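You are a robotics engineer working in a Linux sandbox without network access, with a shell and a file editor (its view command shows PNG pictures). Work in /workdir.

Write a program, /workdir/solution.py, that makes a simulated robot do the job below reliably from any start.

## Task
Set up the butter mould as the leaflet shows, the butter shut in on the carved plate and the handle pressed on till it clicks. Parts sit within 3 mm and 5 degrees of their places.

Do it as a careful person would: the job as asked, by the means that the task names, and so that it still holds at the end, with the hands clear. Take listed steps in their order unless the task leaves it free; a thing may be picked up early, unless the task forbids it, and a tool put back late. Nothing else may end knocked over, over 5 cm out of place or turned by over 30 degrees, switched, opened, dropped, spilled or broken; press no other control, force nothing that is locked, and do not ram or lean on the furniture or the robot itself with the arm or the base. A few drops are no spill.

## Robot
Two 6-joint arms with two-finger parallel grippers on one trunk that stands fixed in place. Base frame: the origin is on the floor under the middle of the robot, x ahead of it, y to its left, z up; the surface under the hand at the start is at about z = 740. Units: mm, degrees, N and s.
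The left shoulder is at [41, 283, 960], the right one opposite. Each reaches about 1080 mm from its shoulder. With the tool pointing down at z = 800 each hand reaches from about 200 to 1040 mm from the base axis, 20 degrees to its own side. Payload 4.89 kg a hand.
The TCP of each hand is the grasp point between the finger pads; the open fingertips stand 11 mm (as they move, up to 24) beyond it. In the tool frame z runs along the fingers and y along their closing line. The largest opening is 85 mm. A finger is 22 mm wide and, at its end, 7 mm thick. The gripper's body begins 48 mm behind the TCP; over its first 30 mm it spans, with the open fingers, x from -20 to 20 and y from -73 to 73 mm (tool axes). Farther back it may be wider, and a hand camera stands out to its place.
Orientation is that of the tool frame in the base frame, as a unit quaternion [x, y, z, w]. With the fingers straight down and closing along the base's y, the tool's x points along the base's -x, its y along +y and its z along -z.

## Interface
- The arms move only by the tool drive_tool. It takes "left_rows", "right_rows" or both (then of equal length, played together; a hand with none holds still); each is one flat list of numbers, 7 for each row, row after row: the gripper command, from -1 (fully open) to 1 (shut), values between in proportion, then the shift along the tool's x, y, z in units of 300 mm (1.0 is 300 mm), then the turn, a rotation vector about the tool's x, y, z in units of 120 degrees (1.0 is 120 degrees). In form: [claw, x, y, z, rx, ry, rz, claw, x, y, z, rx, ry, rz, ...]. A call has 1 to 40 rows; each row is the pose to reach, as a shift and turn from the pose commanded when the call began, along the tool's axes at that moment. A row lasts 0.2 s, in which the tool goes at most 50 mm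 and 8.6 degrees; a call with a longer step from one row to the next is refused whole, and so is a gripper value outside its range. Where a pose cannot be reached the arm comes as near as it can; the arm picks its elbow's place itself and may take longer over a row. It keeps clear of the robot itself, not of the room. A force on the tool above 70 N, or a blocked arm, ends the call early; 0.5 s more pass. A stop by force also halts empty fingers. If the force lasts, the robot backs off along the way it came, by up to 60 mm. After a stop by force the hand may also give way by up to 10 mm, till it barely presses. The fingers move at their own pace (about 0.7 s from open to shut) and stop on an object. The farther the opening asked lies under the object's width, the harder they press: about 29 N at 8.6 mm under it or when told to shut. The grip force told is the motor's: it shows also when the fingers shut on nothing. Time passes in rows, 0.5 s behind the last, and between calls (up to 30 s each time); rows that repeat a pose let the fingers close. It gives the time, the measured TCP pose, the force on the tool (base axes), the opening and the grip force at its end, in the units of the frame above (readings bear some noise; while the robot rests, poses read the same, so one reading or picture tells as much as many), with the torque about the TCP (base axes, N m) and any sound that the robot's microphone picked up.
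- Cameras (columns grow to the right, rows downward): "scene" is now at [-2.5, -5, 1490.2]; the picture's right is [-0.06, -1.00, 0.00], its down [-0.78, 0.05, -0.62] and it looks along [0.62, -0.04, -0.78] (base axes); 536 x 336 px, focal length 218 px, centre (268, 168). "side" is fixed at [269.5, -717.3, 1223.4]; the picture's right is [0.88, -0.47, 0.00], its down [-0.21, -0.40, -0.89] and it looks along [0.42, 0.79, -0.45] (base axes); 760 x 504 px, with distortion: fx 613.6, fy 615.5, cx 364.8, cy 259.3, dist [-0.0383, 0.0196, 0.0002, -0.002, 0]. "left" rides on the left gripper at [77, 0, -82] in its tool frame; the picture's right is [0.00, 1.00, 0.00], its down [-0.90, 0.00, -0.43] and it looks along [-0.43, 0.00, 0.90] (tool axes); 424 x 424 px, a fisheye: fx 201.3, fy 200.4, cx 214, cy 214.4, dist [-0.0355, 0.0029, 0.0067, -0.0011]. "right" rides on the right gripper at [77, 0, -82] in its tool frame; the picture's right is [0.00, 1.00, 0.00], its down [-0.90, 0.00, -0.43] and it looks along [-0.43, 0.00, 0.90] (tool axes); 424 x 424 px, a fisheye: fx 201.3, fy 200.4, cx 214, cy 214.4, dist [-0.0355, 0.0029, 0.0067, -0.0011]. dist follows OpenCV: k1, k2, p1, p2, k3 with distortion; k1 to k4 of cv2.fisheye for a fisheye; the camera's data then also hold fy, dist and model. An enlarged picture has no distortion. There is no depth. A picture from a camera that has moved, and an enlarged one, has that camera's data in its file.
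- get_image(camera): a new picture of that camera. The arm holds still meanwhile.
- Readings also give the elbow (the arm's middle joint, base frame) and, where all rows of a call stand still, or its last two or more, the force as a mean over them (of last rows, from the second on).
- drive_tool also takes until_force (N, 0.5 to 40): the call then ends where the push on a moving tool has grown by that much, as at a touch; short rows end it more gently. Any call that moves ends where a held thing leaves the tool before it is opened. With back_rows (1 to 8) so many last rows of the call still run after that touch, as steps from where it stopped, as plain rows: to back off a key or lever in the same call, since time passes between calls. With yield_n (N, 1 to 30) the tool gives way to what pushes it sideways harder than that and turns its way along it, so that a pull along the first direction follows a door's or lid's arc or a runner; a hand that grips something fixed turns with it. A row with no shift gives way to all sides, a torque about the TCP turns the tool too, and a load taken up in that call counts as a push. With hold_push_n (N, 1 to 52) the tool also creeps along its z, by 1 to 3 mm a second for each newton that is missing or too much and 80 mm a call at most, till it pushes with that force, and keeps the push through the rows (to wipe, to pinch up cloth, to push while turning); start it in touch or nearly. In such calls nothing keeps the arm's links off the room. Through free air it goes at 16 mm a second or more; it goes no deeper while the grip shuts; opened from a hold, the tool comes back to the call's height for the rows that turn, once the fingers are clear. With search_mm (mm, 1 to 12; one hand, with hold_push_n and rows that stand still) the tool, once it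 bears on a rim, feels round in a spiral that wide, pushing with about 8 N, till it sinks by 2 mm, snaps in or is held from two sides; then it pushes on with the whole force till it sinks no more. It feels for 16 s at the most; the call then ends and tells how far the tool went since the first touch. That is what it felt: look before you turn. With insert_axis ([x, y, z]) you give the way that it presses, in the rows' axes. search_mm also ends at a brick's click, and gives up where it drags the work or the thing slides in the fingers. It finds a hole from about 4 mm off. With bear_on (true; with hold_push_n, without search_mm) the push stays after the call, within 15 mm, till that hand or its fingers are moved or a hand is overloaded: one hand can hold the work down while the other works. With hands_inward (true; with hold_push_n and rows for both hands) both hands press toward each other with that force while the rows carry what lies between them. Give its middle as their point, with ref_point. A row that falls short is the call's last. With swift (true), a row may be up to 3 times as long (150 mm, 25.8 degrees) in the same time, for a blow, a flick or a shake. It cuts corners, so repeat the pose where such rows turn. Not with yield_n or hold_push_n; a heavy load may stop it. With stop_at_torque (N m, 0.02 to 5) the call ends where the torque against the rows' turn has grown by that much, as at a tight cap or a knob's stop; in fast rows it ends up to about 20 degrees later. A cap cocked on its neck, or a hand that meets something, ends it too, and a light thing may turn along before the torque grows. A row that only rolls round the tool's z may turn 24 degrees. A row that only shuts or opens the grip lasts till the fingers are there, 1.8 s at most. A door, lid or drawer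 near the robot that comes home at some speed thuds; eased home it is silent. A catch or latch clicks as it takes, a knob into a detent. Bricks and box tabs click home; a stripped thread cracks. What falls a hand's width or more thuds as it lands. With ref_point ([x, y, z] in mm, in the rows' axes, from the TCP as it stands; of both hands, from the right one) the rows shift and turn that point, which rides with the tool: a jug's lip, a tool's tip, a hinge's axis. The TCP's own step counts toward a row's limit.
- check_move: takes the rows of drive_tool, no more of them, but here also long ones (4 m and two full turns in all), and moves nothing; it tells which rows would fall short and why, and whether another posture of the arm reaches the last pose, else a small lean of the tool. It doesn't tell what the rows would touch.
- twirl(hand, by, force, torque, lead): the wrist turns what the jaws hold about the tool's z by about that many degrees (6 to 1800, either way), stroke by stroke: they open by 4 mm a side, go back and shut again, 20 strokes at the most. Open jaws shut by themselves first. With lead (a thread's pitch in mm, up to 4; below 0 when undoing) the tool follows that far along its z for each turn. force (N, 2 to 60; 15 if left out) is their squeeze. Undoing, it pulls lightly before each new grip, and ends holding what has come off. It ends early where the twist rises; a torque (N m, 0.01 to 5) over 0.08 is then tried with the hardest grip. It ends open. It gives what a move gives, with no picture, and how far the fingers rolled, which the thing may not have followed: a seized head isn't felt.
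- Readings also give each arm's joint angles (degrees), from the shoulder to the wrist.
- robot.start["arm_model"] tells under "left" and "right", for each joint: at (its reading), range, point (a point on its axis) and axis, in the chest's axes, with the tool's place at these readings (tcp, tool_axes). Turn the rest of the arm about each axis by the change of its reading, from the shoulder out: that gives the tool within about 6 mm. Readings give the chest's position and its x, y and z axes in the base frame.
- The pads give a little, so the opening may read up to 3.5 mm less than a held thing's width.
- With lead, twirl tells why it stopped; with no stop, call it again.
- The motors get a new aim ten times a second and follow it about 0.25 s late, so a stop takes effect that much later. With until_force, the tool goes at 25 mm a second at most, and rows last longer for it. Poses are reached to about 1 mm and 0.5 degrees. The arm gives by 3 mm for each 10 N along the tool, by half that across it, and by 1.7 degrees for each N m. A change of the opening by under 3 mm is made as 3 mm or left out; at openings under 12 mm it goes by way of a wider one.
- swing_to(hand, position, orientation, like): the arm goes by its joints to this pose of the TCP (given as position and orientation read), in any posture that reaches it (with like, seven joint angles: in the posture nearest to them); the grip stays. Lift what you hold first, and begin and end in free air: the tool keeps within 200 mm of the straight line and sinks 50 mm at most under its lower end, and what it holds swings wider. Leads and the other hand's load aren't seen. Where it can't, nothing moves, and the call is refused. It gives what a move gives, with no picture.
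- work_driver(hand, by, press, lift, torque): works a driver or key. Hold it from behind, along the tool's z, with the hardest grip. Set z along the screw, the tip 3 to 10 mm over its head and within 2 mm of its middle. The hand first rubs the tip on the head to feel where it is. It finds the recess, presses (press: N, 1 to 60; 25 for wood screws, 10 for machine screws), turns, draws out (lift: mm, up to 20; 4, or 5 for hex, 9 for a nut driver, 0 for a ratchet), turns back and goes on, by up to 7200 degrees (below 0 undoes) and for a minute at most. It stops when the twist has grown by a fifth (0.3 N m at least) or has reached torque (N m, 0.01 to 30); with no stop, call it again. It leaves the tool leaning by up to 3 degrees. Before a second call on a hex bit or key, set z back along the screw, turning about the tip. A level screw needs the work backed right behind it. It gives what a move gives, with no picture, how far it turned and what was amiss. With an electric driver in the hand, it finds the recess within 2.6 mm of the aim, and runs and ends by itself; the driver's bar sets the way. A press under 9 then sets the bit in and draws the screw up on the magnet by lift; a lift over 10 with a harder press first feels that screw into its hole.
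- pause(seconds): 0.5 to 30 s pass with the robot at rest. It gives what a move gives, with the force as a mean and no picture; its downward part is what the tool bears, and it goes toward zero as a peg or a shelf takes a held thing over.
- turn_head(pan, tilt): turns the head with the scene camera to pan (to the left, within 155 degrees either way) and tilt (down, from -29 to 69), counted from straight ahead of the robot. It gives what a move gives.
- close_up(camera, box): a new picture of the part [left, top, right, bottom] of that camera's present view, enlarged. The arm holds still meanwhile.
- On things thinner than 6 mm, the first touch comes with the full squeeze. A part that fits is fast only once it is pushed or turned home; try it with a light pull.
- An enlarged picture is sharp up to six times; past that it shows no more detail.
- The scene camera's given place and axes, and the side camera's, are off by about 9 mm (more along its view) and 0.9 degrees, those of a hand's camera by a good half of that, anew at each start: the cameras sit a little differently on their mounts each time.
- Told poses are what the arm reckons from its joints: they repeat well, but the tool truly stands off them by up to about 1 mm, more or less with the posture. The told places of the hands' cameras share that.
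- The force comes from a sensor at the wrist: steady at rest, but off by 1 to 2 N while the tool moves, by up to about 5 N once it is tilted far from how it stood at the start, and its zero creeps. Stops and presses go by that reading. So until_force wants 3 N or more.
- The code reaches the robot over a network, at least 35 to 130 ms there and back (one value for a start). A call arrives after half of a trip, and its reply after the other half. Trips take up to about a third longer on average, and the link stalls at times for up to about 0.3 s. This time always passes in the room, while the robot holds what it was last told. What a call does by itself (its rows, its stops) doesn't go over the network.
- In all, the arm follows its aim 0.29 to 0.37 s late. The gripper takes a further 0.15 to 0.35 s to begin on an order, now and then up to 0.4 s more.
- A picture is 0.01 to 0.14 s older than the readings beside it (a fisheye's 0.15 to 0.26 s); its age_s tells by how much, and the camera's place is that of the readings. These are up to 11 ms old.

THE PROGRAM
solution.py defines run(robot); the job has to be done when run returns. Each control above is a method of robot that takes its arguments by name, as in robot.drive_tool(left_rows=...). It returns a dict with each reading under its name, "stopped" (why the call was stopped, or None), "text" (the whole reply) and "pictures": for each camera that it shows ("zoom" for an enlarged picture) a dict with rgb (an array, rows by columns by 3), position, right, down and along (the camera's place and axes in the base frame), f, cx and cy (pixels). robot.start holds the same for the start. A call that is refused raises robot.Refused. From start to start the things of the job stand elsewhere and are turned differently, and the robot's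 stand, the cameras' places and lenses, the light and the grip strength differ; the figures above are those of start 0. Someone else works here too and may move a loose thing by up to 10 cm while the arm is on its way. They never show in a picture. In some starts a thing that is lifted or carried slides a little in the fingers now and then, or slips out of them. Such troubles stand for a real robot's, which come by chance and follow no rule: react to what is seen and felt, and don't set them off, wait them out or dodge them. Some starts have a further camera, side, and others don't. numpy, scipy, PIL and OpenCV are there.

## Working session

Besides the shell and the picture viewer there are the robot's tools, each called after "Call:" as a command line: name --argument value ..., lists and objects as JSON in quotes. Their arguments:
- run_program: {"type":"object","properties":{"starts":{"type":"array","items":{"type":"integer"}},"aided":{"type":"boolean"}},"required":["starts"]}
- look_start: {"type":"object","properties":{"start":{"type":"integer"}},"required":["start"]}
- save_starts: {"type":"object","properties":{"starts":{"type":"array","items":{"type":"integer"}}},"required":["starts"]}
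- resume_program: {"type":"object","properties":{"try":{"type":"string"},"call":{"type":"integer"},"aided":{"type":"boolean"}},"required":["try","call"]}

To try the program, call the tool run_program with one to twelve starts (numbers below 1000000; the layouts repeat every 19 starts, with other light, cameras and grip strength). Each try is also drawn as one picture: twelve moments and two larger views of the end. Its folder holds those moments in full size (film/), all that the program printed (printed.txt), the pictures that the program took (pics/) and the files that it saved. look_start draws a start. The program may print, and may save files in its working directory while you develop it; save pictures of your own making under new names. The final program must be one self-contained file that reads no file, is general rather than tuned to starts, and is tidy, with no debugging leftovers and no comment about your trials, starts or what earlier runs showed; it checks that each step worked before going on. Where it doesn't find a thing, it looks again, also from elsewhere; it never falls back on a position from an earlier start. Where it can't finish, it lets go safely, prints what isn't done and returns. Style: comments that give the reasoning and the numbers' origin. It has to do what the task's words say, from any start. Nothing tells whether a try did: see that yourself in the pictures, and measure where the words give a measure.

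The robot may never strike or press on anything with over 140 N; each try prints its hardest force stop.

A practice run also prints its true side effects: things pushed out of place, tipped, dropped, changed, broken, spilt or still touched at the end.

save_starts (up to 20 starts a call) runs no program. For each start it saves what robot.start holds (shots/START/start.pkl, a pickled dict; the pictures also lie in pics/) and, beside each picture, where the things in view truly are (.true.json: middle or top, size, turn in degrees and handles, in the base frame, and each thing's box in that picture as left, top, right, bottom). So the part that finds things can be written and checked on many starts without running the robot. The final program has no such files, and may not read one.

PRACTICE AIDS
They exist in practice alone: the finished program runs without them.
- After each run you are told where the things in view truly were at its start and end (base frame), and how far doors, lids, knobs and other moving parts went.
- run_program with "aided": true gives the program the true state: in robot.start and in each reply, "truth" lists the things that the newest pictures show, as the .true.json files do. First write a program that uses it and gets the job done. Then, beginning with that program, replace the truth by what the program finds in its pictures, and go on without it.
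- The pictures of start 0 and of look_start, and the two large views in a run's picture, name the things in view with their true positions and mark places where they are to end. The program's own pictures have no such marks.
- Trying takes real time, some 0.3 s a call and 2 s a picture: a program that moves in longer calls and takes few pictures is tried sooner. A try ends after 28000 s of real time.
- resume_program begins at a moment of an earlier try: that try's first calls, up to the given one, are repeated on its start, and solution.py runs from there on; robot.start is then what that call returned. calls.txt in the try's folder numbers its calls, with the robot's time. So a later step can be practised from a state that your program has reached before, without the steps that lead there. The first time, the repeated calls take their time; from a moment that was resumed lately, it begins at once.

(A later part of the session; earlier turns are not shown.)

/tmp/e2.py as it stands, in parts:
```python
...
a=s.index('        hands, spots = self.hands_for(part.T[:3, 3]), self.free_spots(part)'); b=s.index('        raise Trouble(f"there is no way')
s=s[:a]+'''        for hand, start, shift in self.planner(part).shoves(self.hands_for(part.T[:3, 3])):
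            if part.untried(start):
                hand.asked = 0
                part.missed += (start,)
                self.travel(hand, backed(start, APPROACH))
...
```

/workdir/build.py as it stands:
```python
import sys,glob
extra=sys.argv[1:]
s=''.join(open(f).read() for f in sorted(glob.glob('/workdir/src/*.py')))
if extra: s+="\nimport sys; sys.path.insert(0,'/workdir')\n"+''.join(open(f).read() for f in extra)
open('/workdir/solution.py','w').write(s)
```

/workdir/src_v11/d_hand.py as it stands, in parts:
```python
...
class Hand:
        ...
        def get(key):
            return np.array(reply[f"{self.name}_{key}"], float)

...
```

Call:
run_program --starts '[3006,3007,3008,3009,3010,3011]'

```text
start 3006: the program ran to its end; ended at 634 s after 332 calls; force stops 0; side effects: none; picture: runs/062_start3006/film.png
truly, at the start (base frame, mm): carved plate middle [754.0, -50.0, 761.0], turned 12.0 degrees; long mould side middle [695.0, 300.0, 786.0], turned -90.0 degrees; short mould end middle [820.0, 300.0, 780.0], turned -90.0 degrees; long mould side middle [755.0, 300.0, 786.0], turned -90.0 degrees; short mould end middle [880.0, 300.0, 780.0], turned -90.0 degrees; cold butter pat middle [608.0, -107.0, 764.0], turned -74.0 degrees; mould presser middle [857.0, 22.0, 771.0], turned -90.0 degrees; presser handle middle [949.0, 205.0, 761.0], turned -137.0 degrees; grooved marble slab middle [735.0, 100.0, 765.0], turned -90.0 degrees; butter board middle [785.0, 100.0, 752.0], turned -90.0 degrees
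truly, at the end (base frame, mm): carved plate middle [735.0, 100.0, 779.0], turned 90.0 degrees; long mould side middle [706.0, 100.0, 800.0], turned -90.0 degrees; short mould end middle [735.0, 48.0, 806.0], turned 0.0 degrees; long mould side middle [764.0, 100.0, 800.0], turned -90.0 degrees; short mould end middle [735.0, 151.0, 806.0], turned 0.0 degrees; cold butter pat middle [736.0, 100.0, 805.0], turned -90.0 degrees; mould presser middle [735.0, 99.0, 841.0], turned -90.0 degrees; presser handle middle [735.0, 99.0, 865.0], turned -146.0 degrees
Looking again, as the long side slipped out of the fingers.
Looking again, as the short end slipped out of the fingers.
The mould is set up and the handle has clicked.

start 3007: the program ran to its end; ended at 616 s after 315 calls; force stops 0; side effects: none; picture: runs/062_start3007/film.png
truly, at the start (base frame, mm): carved plate middle [658.0, -115.0, 761.0], turned 96.0 degrees; long mould side middle [695.0, 300.0, 786.0], turned -90.0 degrees; short mould end middle [820.0, 300.0, 780.0], turned -90.0 degrees; long mould side middle [755.0, 300.0, 786.0], turned -90.0 degrees; short mould end middle [880.0, 300.0, 780.0], turned -90.0 degrees; cold butter pat middle [948.0, -132.0, 764.0], turned 89.0 degrees; mould presser middle [854.0, -35.0, 771.0], turned -106.0 degrees; presser handle middle [855.0, 131.0, 773.0], turned -27.0 degrees; grooved marble slab middle [735.0, 100.0, 765.0], turned -90.0 degrees; butter board middle [785.0, 100.0, 752.0], turned -90.0 degrees
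truly, at the end (base frame, mm): carved plate middle [736.0, 100.0, 779.0], turned 90.0 degrees; long mould side middle [706.0, 99.0, 800.0], turned -90.0 degrees; short mould end middle [735.0, 48.0, 806.0], turned -180.0 degrees; long mould side middle [764.0, 100.0, 800.0], turned -90.0 degrees; short mould end middle [735.0, 151.0, 806.0], turned 0.0 degrees; cold butter pat middle [735.0, 98.0, 805.0], turned 91.0 degrees; mould presser middle [735.0, 99.0, 841.0], turned -90.0 degrees; presser handle middle [735.0, 99.0, 865.0], turned -24.0 degrees
truly, parts that move: linen top drawer slides from 0 (shut) to 230 (open) mm: 0 at the start, 0 to 0 on the way, 0 at the end; linen second drawer slides from 0 (shut) to 230 (open) mm: -0 at the start, -0 to -0 on the way, -0 at the end
Looking again, as the butter slipped out of the fingers.
The mould is set up and the handle has clicked.

start 3008: the program ran to its end; ended at 535 s after 287 calls; force stops 0; side effects: none; picture: runs/062_start3008/film.png
truly, at the start (base frame, mm): carved plate middle [607.0, -226.0, 761.0], turned -52.0 degrees; long mould side middle [645.0, 250.0, 786.0], turned -90.0 degrees; short mould end middle [770.0, 250.0, 780.0], turned -90.0 degrees; long mould side middle [705.0, 250.0, 786.0], turned -90.0 degrees; short mould end middle [830.0, 250.0, 780.0], turned -90.0 degrees; cold butter pat middle [715.0, -135.0, 769.0], turned -90.0 degrees; mould presser middle [833.0, -40.0, 771.0], turned -98.0 degrees; presser handle middle [829.0, 50.0, 773.0], turned 12.0 degrees; grooved marble slab middle [685.0, 50.0, 765.0], turned -90.0 degrees; butter board middle [735.0, 50.0, 752.0], turned -90.0 degrees
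truly, at the end (base frame, mm): carved plate middle [685.0, 50.0, 779.0], turned -90.0 degrees; long mould side middle [656.0, 50.0, 800.0], turned -90.0 degrees; short mould end middle [685.0, -2.0, 806.0], turned 180.0 degrees; long mould side middle [714.0, 49.0, 800.0], turned -90.0 degrees; short mould end middle [685.0, 101.0, 806.0], turned -180.0 degrees; cold butter pat middle [684.0, 49.0, 805.0], turned -90.0 degrees; mould presser middle [685.0, 50.0, 841.0], turned -90.0 degrees; presser handle middle [685.0, 50.0, 865.0], turned 14.0 degrees
truly, parts that move: linen top drawer slides from 0 (shut) to 230 (open) mm: 0 at the start, 0 to 0 on the way, 0 at the end
The mould is set up and the handle has clicked.

start 3009: the program ran to its end; ended at 612 s after 313 calls; force stops 0; side effects: none; picture: runs/062_start3009/film.png
truly, at the start (base frame, mm): carved plate middle [749.0, -22.0, 761.0], turned 99.0 degrees; long mould side middle [595.0, 150.0, 786.0], turned -90.0 degrees; short mould end middle [720.0, 150.0, 780.0], turned -90.0 degrees; long mould side middle [655.0, 150.0, 786.0], turned -90.0 degrees; short mould end middle [780.0, 150.0, 780.0], turned -90.0 degrees; cold butter pat middle [492.0, -209.0, 757.0], turned 94.0 degrees; mould presser middle [560.0, -327.0, 771.0], turned 50.0 degrees; presser handle middle [665.0, -235.0, 773.0], turned -34.0 degrees; butter board middle [685.0, -50.0, 752.0], turned -90.0 degrees; grooved marble slab middle [635.0, -50.0, 765.0], turned -90.0 degrees; butter mould leaflet middle [1019.0, -126.0, 873.0], turned -92.0 degrees; linen top drawer middle [834.0, -665.0, 754.0], slid to 0.0 (shut 0.0, open 230.0); gingerbread gable middle [740.0, 195.0, 587.0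], turned -90.0 degrees; gingerbread wall middle [630.0, 195.0, 564.0], turned -90.0 degrees; gingerbread wall middle [685.0, 195.0, 564.0], turned -90.0 degrees; gingerbread figure middle [570.0, 237.0, 567.0], turned -90.0 degrees
truly, at the end (base frame, mm): carved plate middle [635.0, -50.0, 779.0], turned 90.0 degrees; long mould side middle [606.0, -50.0, 800.0], turned -90.0 degrees; short mould end middle [635.0, -101.0, 806.0], turned 180.0 degrees; long mould side middle [664.0, -50.0, 800.0], turned -90.0 degrees; short mould end middle [635.0, 1.0, 806.0], turned -180.0 degrees; cold butter pat middle [636.0, -50.0, 805.0], turned 90.0 degrees; mould presser middle [635.0, -50.0, 841.0], turned 90.0 degrees; presser handle middle [635.0, -50.0, 865.0], turned -35.0 degrees
truly, parts that move: linen top drawer slides from 0 (shut) to 230 (open) mm: 0 at the start, 0 to 0 on the way, 0 at the end
Looking again, as the butter slipped out of the fingers.
The mould is set up and the handle has clicked.

start 3010: the program ran to its end; ended at 793 s after 393 calls; force stops 0; side effects: none; picture: runs/062_start3010/film.png
truly, at the start (base frame, mm): carved plate middle [602.0, -255.0, 761.0], turned 137.0 degrees; long mould side middle [645.0, 150.0, 786.0], turned -90.0 degrees; short mould end middle [770.0, 150.0, 780.0], turned -90.0 degrees; long mould side middle [705.0, 150.0, 786.0], turned -90.0 degrees; short mould end middle [830.0, 150.0, 780.0], turned -90.0 degrees; cold butter pat middle [828.0, -104.0, 769.0], turned 53.0 degrees; mould presser middle [821.0, 31.0, 771.0], turned -166.0 degrees; presser handle middle [908.0, -224.0, 757.0], turned -104.0 degrees; grooved marble slab middle [685.0, -50.0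, 765.0], turned -90.0 degrees; butter board middle [735.0, -50.0, 752.0], turned -90.0 degrees
truly, at the end (base frame, mm): carved plate middle [686.0, -50.0, 779.0], turned 90.0 degrees; long mould side middle [656.0, -51.0, 800.0], turned -90.0 degrees; short mould end middle [685.0, -102.0, 806.0], turned 180.0 degrees; long mould side middle [714.0, -51.0, 800.0], turned -90.0 degrees; short mould end middle [686.0, 1.0, 806.0], turned 180.0 degrees; cold butter pat middle [686.0, -50.0, 805.0], turned 90.0 degrees; mould presser middle [686.0, -51.0, 841.0], turned -90.0 degrees; presser handle middle [686.0, -51.0, 865.0], turned -170.0 degrees
Looking again, as the short end slipped out of the fingers.
Looking again, as the presser slipped out of the fingers.
Looking again, as the presser slipped out of the fingers.
Looking again, as the presser slipped out of the fingers.
Looking again, as the presser slipped out of the fingers.
The mould is set up and the handle has clicked.

start 3011: the program ran to its end; ended at 511 s after 285 calls; force stops 0; side effects: none; picture: runs/062_start3011/film.png
truly, at the start (base frame, mm): carved plate middle [511.0, -63.0, 755.0], turned 45.0 degrees; long mould side middle [595.0, 250.0, 786.0], turned -90.0 degrees; short mould end middle [720.0, 250.0, 780.0], turned -90.0 degrees; long mould side middle [655.0, 250.0, 786.0], turned -90.0 degrees; short mould end middle [780.0, 250.0, 780.0], turned -90.0 degrees; cold butter pat middle [568.0, -169.0, 769.0], turned -173.0 degrees; mould presser middle [764.0, -218.0, 771.0], turned 68.0 degrees; presser handle middle [611.0, -89.0, 773.0], turned -31.0 degrees; grooved marble slab middle [635.0, 50.0, 765.0], turned -90.0 degrees; butter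 board middle [685.0, 50.0, 752.0], turned -90.0 degrees
truly, at the end (base frame, mm): carved plate middle [635.0, 49.0, 779.0], turned 90.0 degrees; long mould side middle [606.0, 50.0, 800.0], turned -90.0 degrees; short mould end middle [635.0, -1.0, 806.0], turned 0.0 degrees; long mould side middle [664.0, 50.0, 800.0], turned -90.0 degrees; short mould end middle [635.0, 101.0, 806.0], turned 0.0 degrees; cold butter pat middle [635.0, 48.0, 805.0], turned -90.0 degrees; mould presser middle [634.0, 50.0, 841.0], turned 90.0 degrees; presser handle middle [634.0, 50.0, 865.0], turned -11.0 degrees
truly, parts that move: linen top drawer slides from 0 (shut) to 230 (open) mm: 0 at the start, 0 to 0 on the way, 0 at the end; linen second drawer slides from 0 (shut) to 230 (open) mm: -0 at the start, -0 to -0 on the way, -0 at the end
The mould is set up and the handle has clicked.
```

```bash
cd /workdir; head -c 1500 runs/062_start3010/calls.txt; echo; wc -l runs/062_start3010/calls.txt; sed -n 225,340p runs/062_start3010/calls.txt | cut -c1-200; ls runs/062_start3010/pics | wc -l; ls runs/062_start3010/pics | tail -120 | tr '\n' ' '
```

```text
1 2.4 s drive_tool
2 4.9 s drive_tool
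3 5.0 s get_image
4 8.7 s drive_tool
5 8.7 s close_up
6 13.1 s drive_tool
7 13.2 s close_up
8 17.4 s drive_tool
9 17.4 s close_up
10 21.2 s drive_tool
11 21.2 s close_up
12 25.3 s drive_tool
13 29.3 s drive_tool
14 29.3 s close_up
15 33.5 s drive_tool
16 33.6 s close_up
17 37.4 s drive_tool
18 37.4 s close_up
19 40.6 s drive_tool
20 40.7 s close_up
21 44.2 s drive_tool
22 44.3 s close_up
23 46.9 s drive_tool
24 46.9 s close_up
25 50.5 s drive_tool
26 50.5 s close_up
27 53.8 s drive_tool
28 56.5 s drive_tool
29 56.6 s close_up
30 60.1 s drive_tool
31 60.2 s close_up
32 62.8 s drive_tool
33 62.8 s close_up
34 66.4 s drive_tool
35 66.4 s close_up
36 93.7 s drive_tool
37 93.7 s close_up
38 97.3 s drive_tool
39 97.4 s close_up
40 100.3 s check_move
41 104.0 s drive_tool
42 104.1 s close_up
43 107.5 s drive_tool
44 109.1 s drive_tool
45 111.2 s drive_tool
46 111.2 s close_up
47 115.2 s drive_tool
48 115.2 s close_up
49 115.8 s close_up
50 118.0 s drive_tool
51 118.1 s close_up
52 118.5 s close_up
53 121.2 s drive_tool
54 122.3 s pause
55 122.3 s close_up
56 122.9 s close_up
57 124.7 s drive_tool
58 126.2 s drive_tool
59 129.4 s drive_tool
60 129.4 s close_up
61 133.0 s drive_tool
62 133.1 s close_up
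63 136.9 s drive_tool
64 140.1 s drive_tool
65 140.1 s close_up
66 143.7 s drive_tool
67 143.7 s close_up
68 146.1 s check_move
69 149.2 s drive_tool
70 149.3 s close_up
71 152.7 s drive_tool
72 154.3 s drive_tool
73 156.2 s drive_tool
74 156.3 s cl
393 runs/062_start3010/calls.txt
225 424.5 s close_up
226 424.9 s close_up
227 426.3 s drive_tool
228 427.9 s drive_tool
229 432.6 s drive_tool
230 434.6 s drive_tool
231 434.6 s close_up
232 438.4 s drive_tool
233 438.5 s close_up
234 442.2 s drive_tool
235 442.3 s close_up
236 444.9 s drive_tool
237 445.0 s close_up
238 449.5 s drive_tool
239 450.8 s drive_tool
240 452.2 s drive_tool
241 453.7 s drive_tool
242 458.7 s drive_tool
243 458.8 s close_up
244 462.4 s drive_tool
245 462.4 s close_up
246 466.9 s check_move
247 469.2 s drive_tool
248 469.3 s close_up
249 472.8 s drive_tool
250 474.3 s drive_tool
251 475.9 s drive_tool
252 477.3 s drive_tool
253 478.8 s drive_tool
254 483.0 s drive_tool
255 486.8 s drive_tool
256 486.9 s close_up
257 490.7 s drive_tool
258 490.7 s close_up
259 494.5 s drive_tool
260 498.3 s drive_tool
261 498.4 s close_up
262 509.1 s drive_tool
263 513.1 s drive_tool
264 513.1 s close_up
265 517.0 s drive_tool
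266 517.0 s close_up
267 520.8 s drive_tool
268 520.8 s close_up
269 524.1 s check_move
270 527.4 s drive_tool
271 527.5 s close_up
272 530.9 s drive_tool
273 532.4 s drive_tool
274 533.7 s drive_tool
275 535.0 s drive_tool
276 536.5 s drive_tool
277 540.7 s drive_tool
278 540.8 s close_up
279 544.5 s drive_tool
280 544.6 s close_up
281 548.4 s drive_tool
282 552.1 s drive_tool
283 552.2 s close_up
284 568.9 s drive_tool
285 572.9 s drive_tool
286 572.9 s close_up
287 576.7 s drive_tool
288 576.8 s close_up
289 580.6 s drive_tool
290 580.6 s close_up
291 582.2 s check_move
292 585.6 s drive_tool
293 585.6 s close_up
294 589.1 s drive_tool
295 590.6 s drive_tool
296 592.2 s drive_tool
297 593.5 s drive_tool
298 595.1 s drive_tool
299 599.3 s drive_tool
300 599.3 s close_up
301 603.1 s drive_tool
302 603.1 s close_up
303 607.0 s drive_tool
304 610.7 s drive_tool
305 610.8 s close_up
306 626.7 s drive_tool
307 630.6 s drive_tool
308 630.7 s close_up
309 634.5 s drive_tool
310 634.5 s close_up
311 638.3 s drive_tool
312 638.3 s close_up
313 639.5 s check_move
314 642.9 s drive_tool
315 643.0 s close_up
316 646.5 s drive_tool
317 648.0 s drive_tool
318 650.0 s drive_tool
319 650.1 s close_up
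320 655.2 s drive_tool
321 655.2 s close_up
322 655.6 s close_up
323 657.6 s drive_tool
324 657.8 s close_up
325 658.5 s close_up
326 660.5 s drive_tool
327 661.8 s drive_tool
328 663.4 s drive_tool
329 668.4 s drive_tool
330 668.4 s close_up
331 672.0 s drive_tool
332 672.0 s close_up
333 684.0 s drive_tool
334 688.0 s drive_tool
335 688.0 s close_up
336 691.6 s drive_tool
337 691.6 s close_up
338 695.8 s check_move
339 698.0 s drive_tool
340 698.0 s close_up
312
252_zoom.json 252_zoom.png 255_zoom.json 255_zoom.png 256_zoom.json 256_zoom.png 259_zoom.json 259_zoom.png 260_zoom.json 260_zoom.png 265_zoom.json 265_zoom.png 267_zoom.json 267_zoom.png 270_zoom.json 270_zoom.png 272_zoom.json 272_zoom.png 278_zoom.json 278_zoom.png 280_zoom.json 280_zoom.png 284_zoom.json 284_zoom.png 292_zoom.json 292_zoom.png 294_zoom.json 294_zoom.png 298_zoom.json 298_zoom.png 301_zoom.json 301_zoom.png 303_zoom.json 303_zoom.png 306_zoom.json 306_zoom.png 309_zoom.json 309_zoom.png 316_zoom.json 316_zoom.png 318_zoom.json 318_zoom.png 322_zoom.json 322_zoom.png 325_zoom.json 325_zoom.png 327_zoom.json 327_zoom.png 330_zoom.json 330_zoom.png 333_zoom.json 333_zoom.png 340_zoom.json 340_zoom.png 342_zoom.json 342_zoom.png 345_zoom.json 345_zoom.png 349_zoom.json 349_zoom.png 351_zoom.json 351_zoom.png 353_zoom.json 353_zoom.png 356_zoom.json 356_zoom.png 360_zoom.json 360_zoom.png 362_zoom.json 362_zoom.png 363_zoom.json 363_zoom.png 365_zoom.json 365_zoom.png 366_zoom.json 366_zoom.png 372_zoom.json 372_zoom.png 374_zoom.json 374_zoom.png 377_zoom.json 377_zoom.png 379_zoom.json 379_zoom.png 383_zoom.json 383_zoom.png 387_zoom.json 387_zoom.png 390_zoom.json 390_zoom.png 395_zoom.json 395_zoom.png 397_zoom.json 397_zoom.png 400_zoom.json 400_zoom.png 405_zoom.json 405_zoom.png 407_zoom.json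 407_zoom.png 408_zoom.json 408_zoom.png 410_zoom.json 410_zoom.png 411_zoom.json 411_zoom.png 414_zoom.json 414_zoom.png 415_zoom.json 415_zoom.png 419_zoom.json 419_zoom.png 421_zoom.json 421_zoom.png 429_zoom.json 429_zoom.png 435_zoom.json 435_zoom.png 437_zoom.json 437_zoom.png 
```

View /workdir/runs/062_start3010/film.png

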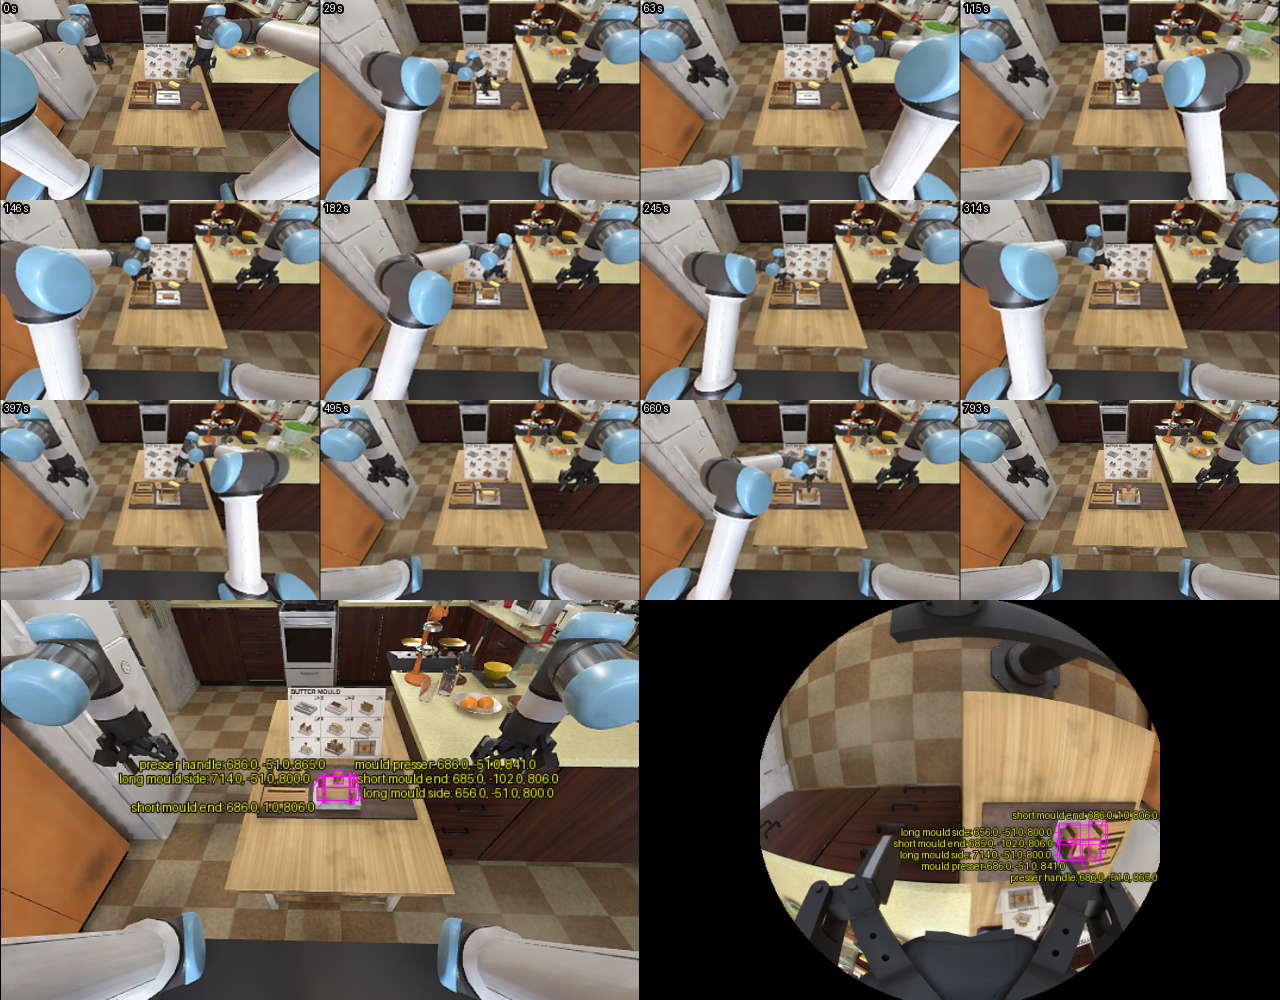

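```bash
cd /workdir && cat runs/062_start3010/printed.txt; sed -n 340,393p runs/062_start3010/calls.txt | tr '\n' ';'; echo; python3 - <<'E'
import glob,json,cv2,numpy as np
fs=sorted(glob.glob('runs/062_start3010/pics/*_zoom.png'))
calls=[l.split() for l in open('runs/062_start3010/calls.txt')]
cu=[int(c[0]) for c in calls if c[3]=='close_up']
print(len(fs),len(cu))
m=dict(zip(cu,fs))
sel=[c for c in cu if 243<=c<=345]
ims=[]
for c in sel:
    im=cv2.imread(m[c]); h,w=im.shape[:2]; s=200/max(h,w)
    im=cv2.resize(im,(int(w*s),int(h*s))); o=np.zeros((200,200,3),np.uint8); o[:im.shape[0],:im.shape[1]]=im
    cv2.putText(o,str(c),(3,15),0,0.55,(0,255,255),2); ims.append(o)
while len(ims)%7: ims.append(np.zeros((200,200,3),np.uint8))
cv2.imwrite('v/a.png',np.vstack([np.hstack(ims[i:i+7]) for i in range(0,len(ims),7)]))
E
```

```text
Looking again, as the short end slipped out of the fingers.
Looking again, as the presser slipped out of the fingers.
Looking again, as the presser slipped out of the fingers.
Looking again, as the presser slipped out of the fingers.
Looking again, as the presser slipped out of the fingers.
The mould is set up and the handle has clicked.
340 698.0 s close_up;341 701.5 s drive_tool;342 703.7 s drive_tool;343 705.7 s drive_tool;344 705.8 s close_up;345 707.5 s check_move;346 711.7 s drive_tool;347 711.8 s close_up;348 715.1 s drive_tool;349 716.5 s drive_tool;350 718.0 s drive_tool;351 720.8 s drive_tool;352 720.8 s close_up;353 724.4 s drive_tool;354 724.4 s close_up;355 725.1 s check_move;356 729.3 s drive_tool;357 729.4 s close_up;358 732.9 s drive_tool;359 735.1 s drive_tool;360 737.0 s drive_tool;361 737.1 s close_up;362 742.1 s drive_tool;363 742.2 s close_up;364 742.6 s close_up;365 744.9 s drive_tool;366 745.0 s close_up;367 745.4 s close_up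;368 748.7 s drive_tool;369 749.7 s pause;370 749.8 s close_up;371 750.2 s close_up;372 751.6 s drive_tool;373 753.2 s drive_tool;374 755.8 s drive_tool;375 755.8 s close_up;376 759.4 s drive_tool;377 759.6 s close_up;378 762.6 s drive_tool;379 765.1 s drive_tool;380 766.3 s pause;381 768.0 s drive_tool;382 769.6 s drive_tool;383 773.3 s drive_tool;384 773.4 s close_up;385 777.8 s drive_tool;386 779.1 s drive_tool;387 780.5 s drive_tool;388 782.0 s drive_tool;389 785.2 s drive_tool;390 785.2 s close_up;391 788.8 s drive_tool;392 788.9 s close_up;393 793.0 s drive_tool;
151 151
```

View /workdir/v/a.png

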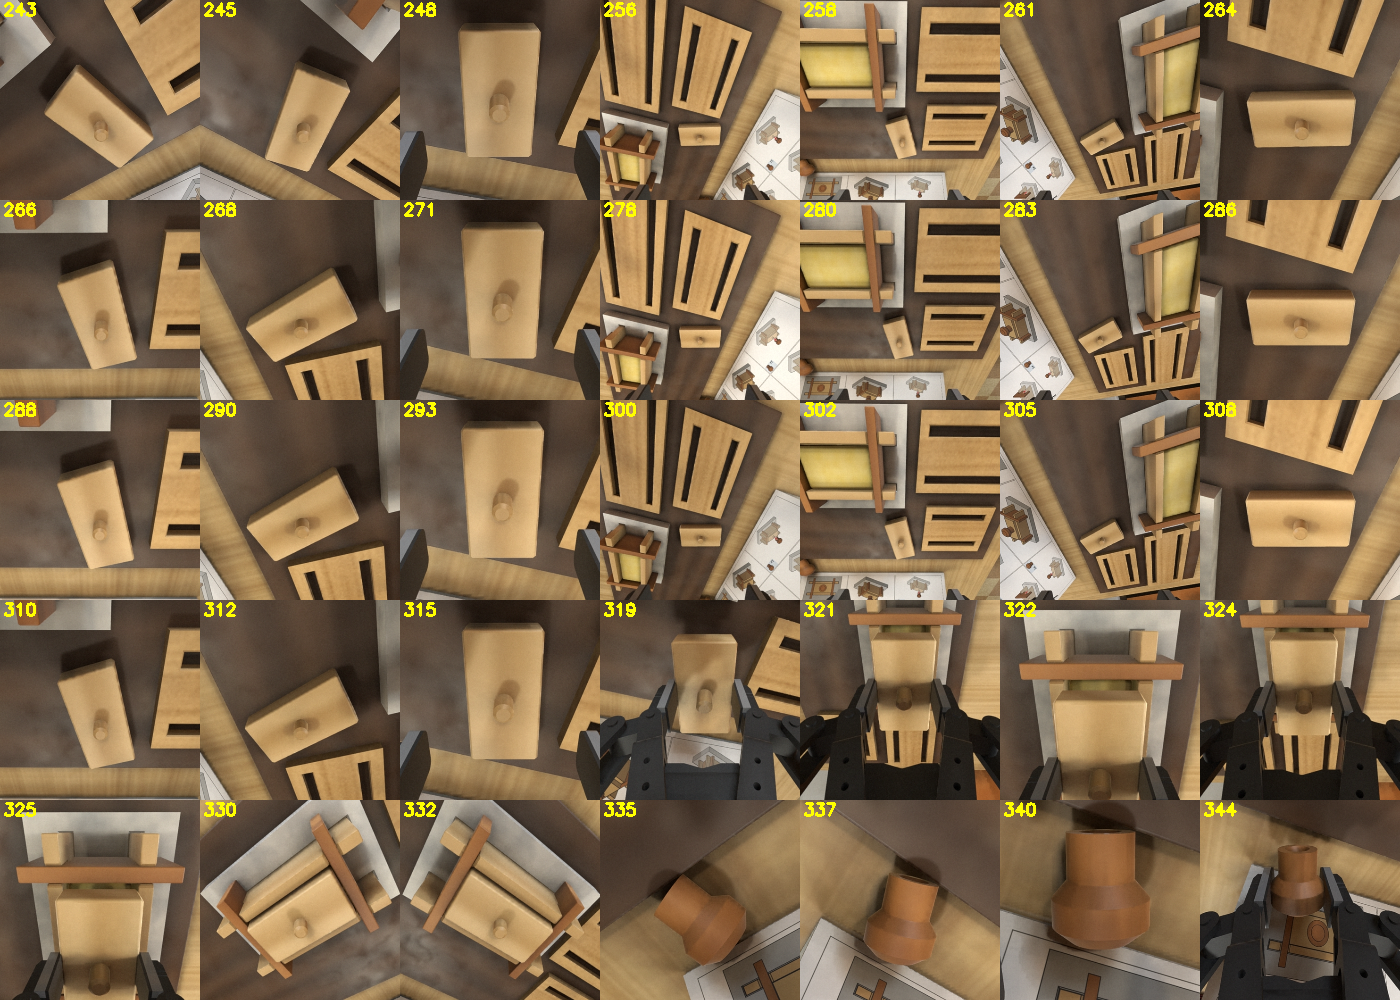

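```bash
cd /workdir && cp solution.py final_v11.py && cat > solution.py <<'E'
import numpy as np
def show(tag, r):
    print(tag, {k: r.get(k) for k in ("clock","left_position","left_orientation","left_force","left_finger_gap","left_finger_force","right_position","right_finger_gap","right_finger_force","stopped")})
    for t in r.get("truth", []) or []:
        if "presser" in str(t.get("name", "")) and "handle" not in str(t.get("name","")):
            print("   ", {k: v for k, v in t.items() if k != "box"})
def run(robot):
    s = robot.start
    show("start", s)
    print(s.get("text", "")[:1500])
    hand = "left" if s["left_finger_gap"] < s["right_finger_gap"] else "right"
    show("pic", robot.get_image(camera=hand))
    claw = 1 - 2 * 36 / 85
    for i in range(3):
        r = robot.drive_tool(**{hand + "_rows": [claw, 0, 0, -10 / 300, 0, 0, 0] * 2})
        show("lift%d" % i, r)
        print([l for l in r["text"].splitlines() if "heard" in l or "left the" in l])
        show("pic", robot.get_image(camera=hand))
E
```

```text
(no output)
```

Call:
resume_program --try "062_start3010" --call 250 --aided true

```text
start 3010: the program ran to its end; ended at 478 s after 7 calls; force stops 0; side effects: none; picture: runs/063_start3010/film.png
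truly, at the start (base frame, mm): carved plate middle [602.0, -255.0, 761.0], turned 137.0 degrees; long mould side middle [645.0, 150.0, 786.0], turned -90.0 degrees; short mould end middle [770.0, 150.0, 780.0], turned -90.0 degrees; long mould side middle [705.0, 150.0, 786.0], turned -90.0 degrees; short mould end middle [830.0, 150.0, 780.0], turned -90.0 degrees; cold butter pat middle [828.0, -104.0, 769.0], turned 53.0 degrees; mould presser middle [821.0, 31.0, 771.0], turned -166.0 degrees; presser handle middle [908.0, -224.0, 757.0], turned -104.0 degrees; grooved marble slab middle [685.0, -50.0, 765.0], turned -90.0 degrees; butter board middle [735.0, -50.0, 752.0], turned -90.0 degrees
truly, at the end (base frame, mm): carved plate middle [686.0, -50.0, 779.0], turned 90.0 degrees; long mould side middle [656.0, -51.0, 800.0], turned -90.0 degrees; short mould end middle [685.0, -102.0, 806.0], turned 180.0 degrees; long mould side middle [714.0, -51.0, 800.0], turned -90.0 degrees; short mould end middle [685.0, 0.0, 806.0], turned 180.0 degrees; cold butter pat middle [685.0, -50.0, 805.0], turned 90.0 degrees; mould presser middle [822.0, 30.0, 771.0], turned -174.0 degrees; presser handle middle [909.0, -224.0, 757.0], turned -104.0 degrees; butter board middle [735.0, -50.0, 752.0], turned -90.0 degrees; grooved marble slab middle [685.0, -50.0, 765.0], turned -90.0 degrees; butter mould leaflet middle [1036.0, -50.0, 873.0], turned -90.0 degrees; pastry board middle [730.0, -50.0, 534.0], turned -90.0 degrees; gingerbread roof panel middle [857.0, -298.0, 544.0], turned 0.0 degrees
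 [820.8, 31.5, 794.9], 'right_finger_gap': 46.4, 'right_finger_force': 41.2, 'stopped': None}
    {'name': 'mould presser', 'centre': [821.0, 31.0, 781.0], 'size': [90.0, 46.0, 38.0], 'yaw': -166.0, 'tilt': 0, 'foot_top_z': [762.0, 800.0]}
[]
pic {'clock': None, 'left_position': None, 'left_orientation': None, 'left_force': None, 'left_finger_gap': None, 'left_finger_force': None, 'right_position': None, 'right_finger_gap': None, 'right_finger_force': None, 'stopped': None}
    {'name': 'mould presser', 'centre': [821.0, 31.0, 781.0], 'size': [90.0, 46.0, 38.0], 'yaw': -166.0, 'tilt': 0, 'foot_top_z': [762.0, 800.0]}
lift1 {'clock': 476.7, 'left_position': [449.9, 399.5, 1100.8], 'left_orientation': [0.0, 1.0, 0.0, -0.002], 'left_force': [0.7, -0.5, -0.6], 'left_finger_gap': 85.2, 'left_finger_force': 0.1, 'right_position': [821.1, 31.5, 804.3], 'right_finger_gap': 46.4, 'right_finger_force': 41.3, 'stopped': None}
    {'name': 'mould presser', 'centre': [821.0, 31.0, 791.0], 'size': [90.0, 46.0, 38.0], 'yaw': -166.0, 'tilt': 0, 'foot_top_z': [772.0, 810.0]}
[]
pic {'clock': None, 'left_position': None, 'left_orientation': None, 'left_force': None, 'left_finger_gap': None, 'left_finger_force': None, 'right_position': None, 'right_finger_gap': None, 'right_finger_force': None, 'stopped': None}
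    {'name': 'mould presser', 'centre': [821.0, 31.0, 791.0], 'size': [90.0, 46.0, 38.0], 'yaw': -166.0, 'tilt': 0, 'foot_top_z': [772.0, 810.0]}
lift2 {'clock': 477.9, 'left_position': [449.9, 399.5, 1100.8], 'left_orientation': [0.0, 1.0, 0.0, -0.002], 'left_force': [0.8, -0.7, -0.5], 'left_finger_gap': 85.2, 'left_finger_force': 0.0, 'right_position': [821.1, 31.3, 814.7], 'right_finger_gap': 36.0, 'right_finger_force': 0.1, 'stopped': 'stopped in row 2 (right hand): the held thing left the tool; the commanded pose is now the measured one'}
    {'name': 'mould presser', 'centre': [822.0, 30.0, 771.0], 'size': [90.0, 46.0, 38.0], 'yaw': -174.0, 'tilt': 0, 'foot_top_z': [752.0, 790.0]}
['stopped in row 2 (right hand): the held thing left the tool; the commanded pose is now the measured one']
pic {'clock': None, 'left_position': None, 'left_orientation': None, 'left_force': None, 'left_finger_gap': None, 'left_finger_force': None, 'right_position': None, 'right_finger_gap': None, 'right_finger_force': None, 'stopped': None}
    {'name': 'mould presser', 'centre': [822.0, 30.0, 771.0], 'size': [90.0, 46.0, 38.0], 'yaw': -174.0, 'tilt': 0, 'foot_top_z': [752.0, 790.0]}
```

```bash
cd /workdir && python3 build.py && cmp solution.py final_v11.py && echo same
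```

```text
same
```

Call:
run_program --starts '[3012,3013,3014,3015,3016,3017]'

```text
start 3012: the program ran to its end; ended at 537 s after 289 calls; force stops 0; side effects: none; picture: runs/064_start3012/film.png
truly, at the start (base frame, mm): carved plate middle [536.0, -217.0, 761.0], turned 23.0 degrees; long mould side middle [545.0, 250.0, 786.0], turned -90.0 degrees; short mould end middle [670.0, 250.0, 780.0], turned -90.0 degrees; long mould side middle [605.0, 250.0, 786.0], turned -90.0 degrees; short mould end middle [730.0, 250.0, 780.0], turned -90.0 degrees; cold butter pat middle [637.0, -155.0, 769.0], turned -79.0 degrees; mould presser middle [456.0, -73.0, 766.0], turned -66.0 degrees; presser handle middle [777.0, -175.0, 773.0], turned 6.0 degrees; grooved marble slab middle [585.0, 50.0, 765.0], turned -90.0 degrees; butter board middle [635.0, 50.0, 752.0], turned -90.0 degrees; butter mould leaflet middle [951.0, 6.0, 873.0], turned -80.0 degrees
truly, at the end (base frame, mm): carved plate middle [585.0, 50.0, 779.0], turned 90.0 degrees; long mould side middle [556.0, 50.0, 800.0], turned -90.0 degrees; short mould end middle [585.0, -1.0, 806.0], turned -180.0 degrees; long mould side middle [614.0, 50.0, 800.0], turned -90.0 degrees; short mould end middle [585.0, 101.0, 806.0], turned -180.0 degrees; cold butter pat middle [584.0, 50.0, 805.0], turned -90.0 degrees; mould presser middle [585.0, 51.0, 841.0], turned -90.0 degrees; presser handle middle [585.0, 51.0, 865.0], turned 4.0 degrees
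truly, parts that move: linen top drawer slides from 0 (shut) to 230 (open) mm: 0 at the start, 0 to 0 on the way, 0 at the end; linen second drawer slides from 0 (shut) to 230 (open) mm: -0 at the start, -0 to -0 on the way, -0 at the end
The mould is set up and the handle has clicked.

start 3013: the program ran to its end; ended at 537 s after 286 calls; force stops 0; side effects: none; picture: runs/064_start3013/film.png
truly, at the start (base frame, mm): carved plate middle [594.0, -232.0, 761.0], turned -18.0 degrees; long mould side middle [595.0, 250.0, 786.0], turned -90.0 degrees; short mould end middle [720.0, 250.0, 780.0], turned -90.0 degrees; long mould side middle [655.0, 250.0, 786.0], turned -90.0 degrees; short mould end middle [780.0, 250.0, 780.0], turned -90.0 degrees; cold butter pat middle [730.0, -100.0, 769.0], turned 170.0 degrees; mould presser middle [758.0, -214.0, 771.0], turned 28.0 degrees; presser handle middle [826.0, -47.0, 773.0], turned -34.0 degrees; grooved marble slab middle [635.0, 50.0, 765.0], turned -90.0 degrees; butter board middle [685.0, 50.0, 752.0], turned -90.0 degrees
truly, at the end (base frame, mm): carved plate middle [635.0, 50.0, 779.0], turned -90.0 degrees; long mould side middle [606.0, 50.0, 800.0], turned -90.0 degrees; short mould end middle [635.0, -1.0, 806.0], turned 180.0 degrees; long mould side middle [664.0, 50.0, 800.0], turned -90.0 degrees; short mould end middle [635.0, 101.0, 806.0], turned 180.0 degrees; cold butter pat middle [635.0, 52.0, 805.0], turned 90.0 degrees; mould presser middle [635.0, 51.0, 841.0], turned 90.0 degrees; presser handle middle [635.0, 51.0, 865.0], turned -27.0 degrees
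truly, parts that move: linen top drawer slides from 0 (shut) to 230 (open) mm: 0 at the start, 0 to 0 on the way, 0 at the end; linen second drawer slides from 0 (shut) to 230 (open) mm: -0 at the start, -0 to -0 on the way, -0 at the end
The mould is set up and the handle has clicked.

start 3014: the program ran to its end; ended at 598 s after 311 calls; force stops 0; side effects: none; picture: runs/064_start3014/film.png
truly, at the start (base frame, mm): carved plate middle [631.0, -181.0, 761.0], turned 66.0 degrees; long mould side middle [645.0, 250.0, 786.0], turned -90.0 degrees; short mould end middle [770.0, 250.0, 780.0], turned -90.0 degrees; long mould side middle [705.0, 250.0, 786.0], turned -90.0 degrees; short mould end middle [830.0, 250.0, 780.0], turned -90.0 degrees; cold butter pat middle [731.0, -138.0, 769.0], turned 12.0 degrees; mould presser middle [853.0, -156.0, 771.0], turned -29.0 degrees; presser handle middle [572.0, 182.0, 761.0], turned -140.0 degrees; grooved marble slab middle [685.0, 50.0, 765.0], turned -90.0 degrees; butter board middle [735.0, 50.0, 752.0], turned -90.0 degrees
truly, at the end (base frame, mm): carved plate middle [685.0, 50.0, 779.0], turned 90.0 degrees; long mould side middle [656.0, 49.0, 800.0], turned -90.0 degrees; short mould end middle [685.0, -2.0, 806.0], turned 180.0 degrees; long mould side middle [714.0, 49.0, 800.0], turned -90.0 degrees; short mould end middle [685.0, 101.0, 806.0], turned 180.0 degrees; cold butter pat middle [686.0, 47.0, 805.0], turned 90.0 degrees; mould presser middle [685.0, 49.0, 841.0], turned -90.0 degrees; presser handle middle [685.0, 49.0, 865.0], turned -141.0 degrees
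truly, parts that move: linen top drawer slides from 0 (shut) to 230 (open) mm: 0 at the start, 0 to 0 on the way, 0 at the end; linen second drawer slides from 0 (shut) to 230 (open) mm: -0 at the start, -0 to -0 on the way, -0 at the end
Looking again, as the butter is no longer where it was.
The mould is set up and the handle has clicked.

start 3015: the program ran to its end; ended at 535 s after 288 calls; force stops 0; side effects: none; picture: runs/064_start3015/film.png
truly, at the start (base frame, mm): carved plate middle [916.0, -208.0, 761.0], turned 125.0 degrees; long mould side middle [745.0, 200.0, 786.0], turned -90.0 degrees; short mould end middle [870.0, 200.0, 780.0], turned -90.0 degrees; long mould side middle [805.0, 200.0, 786.0], turned -90.0 degrees; short mould end middle [930.0, 200.0, 780.0], turned -90.0 degrees; cold butter pat middle [788.0, -168.0, 769.0], turned -152.0 degrees; mould presser middle [921.0, 22.0, 771.0], turned -109.0 degrees; presser handle middle [548.0, -165.0, 758.0], turned -104.0 degrees
truly, at the end (base frame, mm): carved plate middle [785.0, 0.0, 779.0], turned 90.0 degrees; long mould side middle [756.0, 0.0, 800.0], turned -90.0 degrees; short mould end middle [785.0, -51.0, 806.0], turned 179.0 degrees; long mould side middle [814.0, 0.0, 800.0], turned -90.0 degrees; short mould end middle [785.0, 51.0, 806.0], turned 180.0 degrees; cold butter pat middle [785.0, 1.0, 805.0], turned -89.0 degrees; mould presser middle [785.0, -1.0, 841.0], turned -90.0 degrees; presser handle middle [785.0, -1.0, 865.0], turned -159.0 degrees
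truly, parts that move: linen top drawer slides from 0 (shut) to 230 (open) mm: 0 at the start, 0 to 0 on the way, 0 at the end
The mould is set up and the handle has clicked.

start 3016: the program ran to its end; ended at 570 s after 304 calls; force stops 0; side effects: none; picture: runs/064_start3016/film.png
truly, at the start (base frame, mm): carved plate middle [559.0, -248.0, 751.0], turned -117.0 degrees; long mould side middle [645.0, 200.0, 786.0], turned -90.0 degrees; short mould end middle [770.0, 200.0, 780.0], turned -90.0 degrees; long mould side middle [705.0, 200.0, 786.0], turned -90.0 degrees; short mould end middle [830.0, 200.0, 780.0], turned -90.0 degrees; cold butter pat middle [713.0, -164.0, 769.0], turned 60.0 degrees; mould presser middle [802.0, 2.0, 771.0], turned 78.0 degrees; presser handle middle [957.0, -132.0, 761.0], turned 144.0 degrees; grooved marble slab middle [685.0, 0.0, 765.0], turned -90.0 degrees; butter board middle [735.0, 0.0, 752.0], turned -90.0 degrees
truly, at the end (base frame, mm): carved plate middle [685.0, 0.0, 779.0], turned -90.0 degrees; long mould side middle [656.0, 0.0, 800.0], turned -90.0 degrees; short mould end middle [686.0, -51.0, 806.0], turned 180.0 degrees; long mould side middle [714.0, 0.0, 800.0], turned -90.0 degrees; short mould end middle [686.0, 51.0, 806.0], turned 180.0 degrees; cold butter pat middle [687.0, -1.0, 805.0], turned 90.0 degrees; mould presser middle [686.0, 0.0, 841.0], turned 90.0 degrees; presser handle middle [686.0, 0.0, 865.0], turned 163.0 degrees
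The mould is set up and the handle has clicked.

start 3017: the program ran to its end; ended at 585 s after 311 calls; force stops 0; side effects: none; picture: runs/064_start3017/film.png
truly, at the start (base frame, mm): carved plate middle [507.0, -316.0, 761.0], turned 46.0 degrees; long mould side middle [545.0, 150.0, 786.0], turned -90.0 degrees; short mould end middle [670.0, 150.0, 780.0], turned -90.0 degrees; long mould side middle [605.0, 150.0, 786.0], turned -90.0 degrees; short mould end middle [730.0, 150.0, 780.0], turned -90.0 degrees; cold butter pat middle [617.0, -297.0, 769.0], turned 51.0 degrees; mould presser middle [553.0, -194.0, 771.0], turned -164.0 degrees; presser handle middle [763.0, -153.0, 773.0], turned -117.0 degrees; grooved marble slab middle [585.0, -50.0, 765.0], turned -90.0 degrees; butter board middle [635.0, -50.0, 752.0], turned -90.0 degrees; linen top drawer middle [784.0, -665.0, 754.0], slid to 0.0 (shut 0.0, open 230.0); butter mould leaflet middle [959.0, -104.0, 873.0], turned -84.0 degrees
truly, at the end (base frame, mm): carved plate middle [585.0, -50.0, 779.0], turned 90.0 degrees; long mould side middle [556.0, -50.0, 800.0], turned -90.0 degrees; short mould end middle [585.0, -101.0, 806.0], turned 0.0 degrees; long mould side middle [614.0, -50.0, 800.0], turned -90.0 degrees; short mould end middle [585.0, 1.0, 806.0], turned 0.0 degrees; cold butter pat middle [586.0, -50.0, 805.0], turned 90.0 degrees; mould presser middle [585.0, -49.0, 841.0], turned -90.0 degrees; presser handle middle [585.0, -49.0, 865.0], turned -113.0 degrees
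truly, parts that move: linen top drawer slides from 0 (shut) to 230 (open) mm: 0 at the start, 0 to 0 on the way, 0 at the end; linen second drawer slides from 0 (shut) to 230 (open) mm: -0 at the start, -0 to -0 on the way, -0 at the end
Looking again, as the long side slipped out of the fingers.
The mould is set up and the handle has clicked.
```

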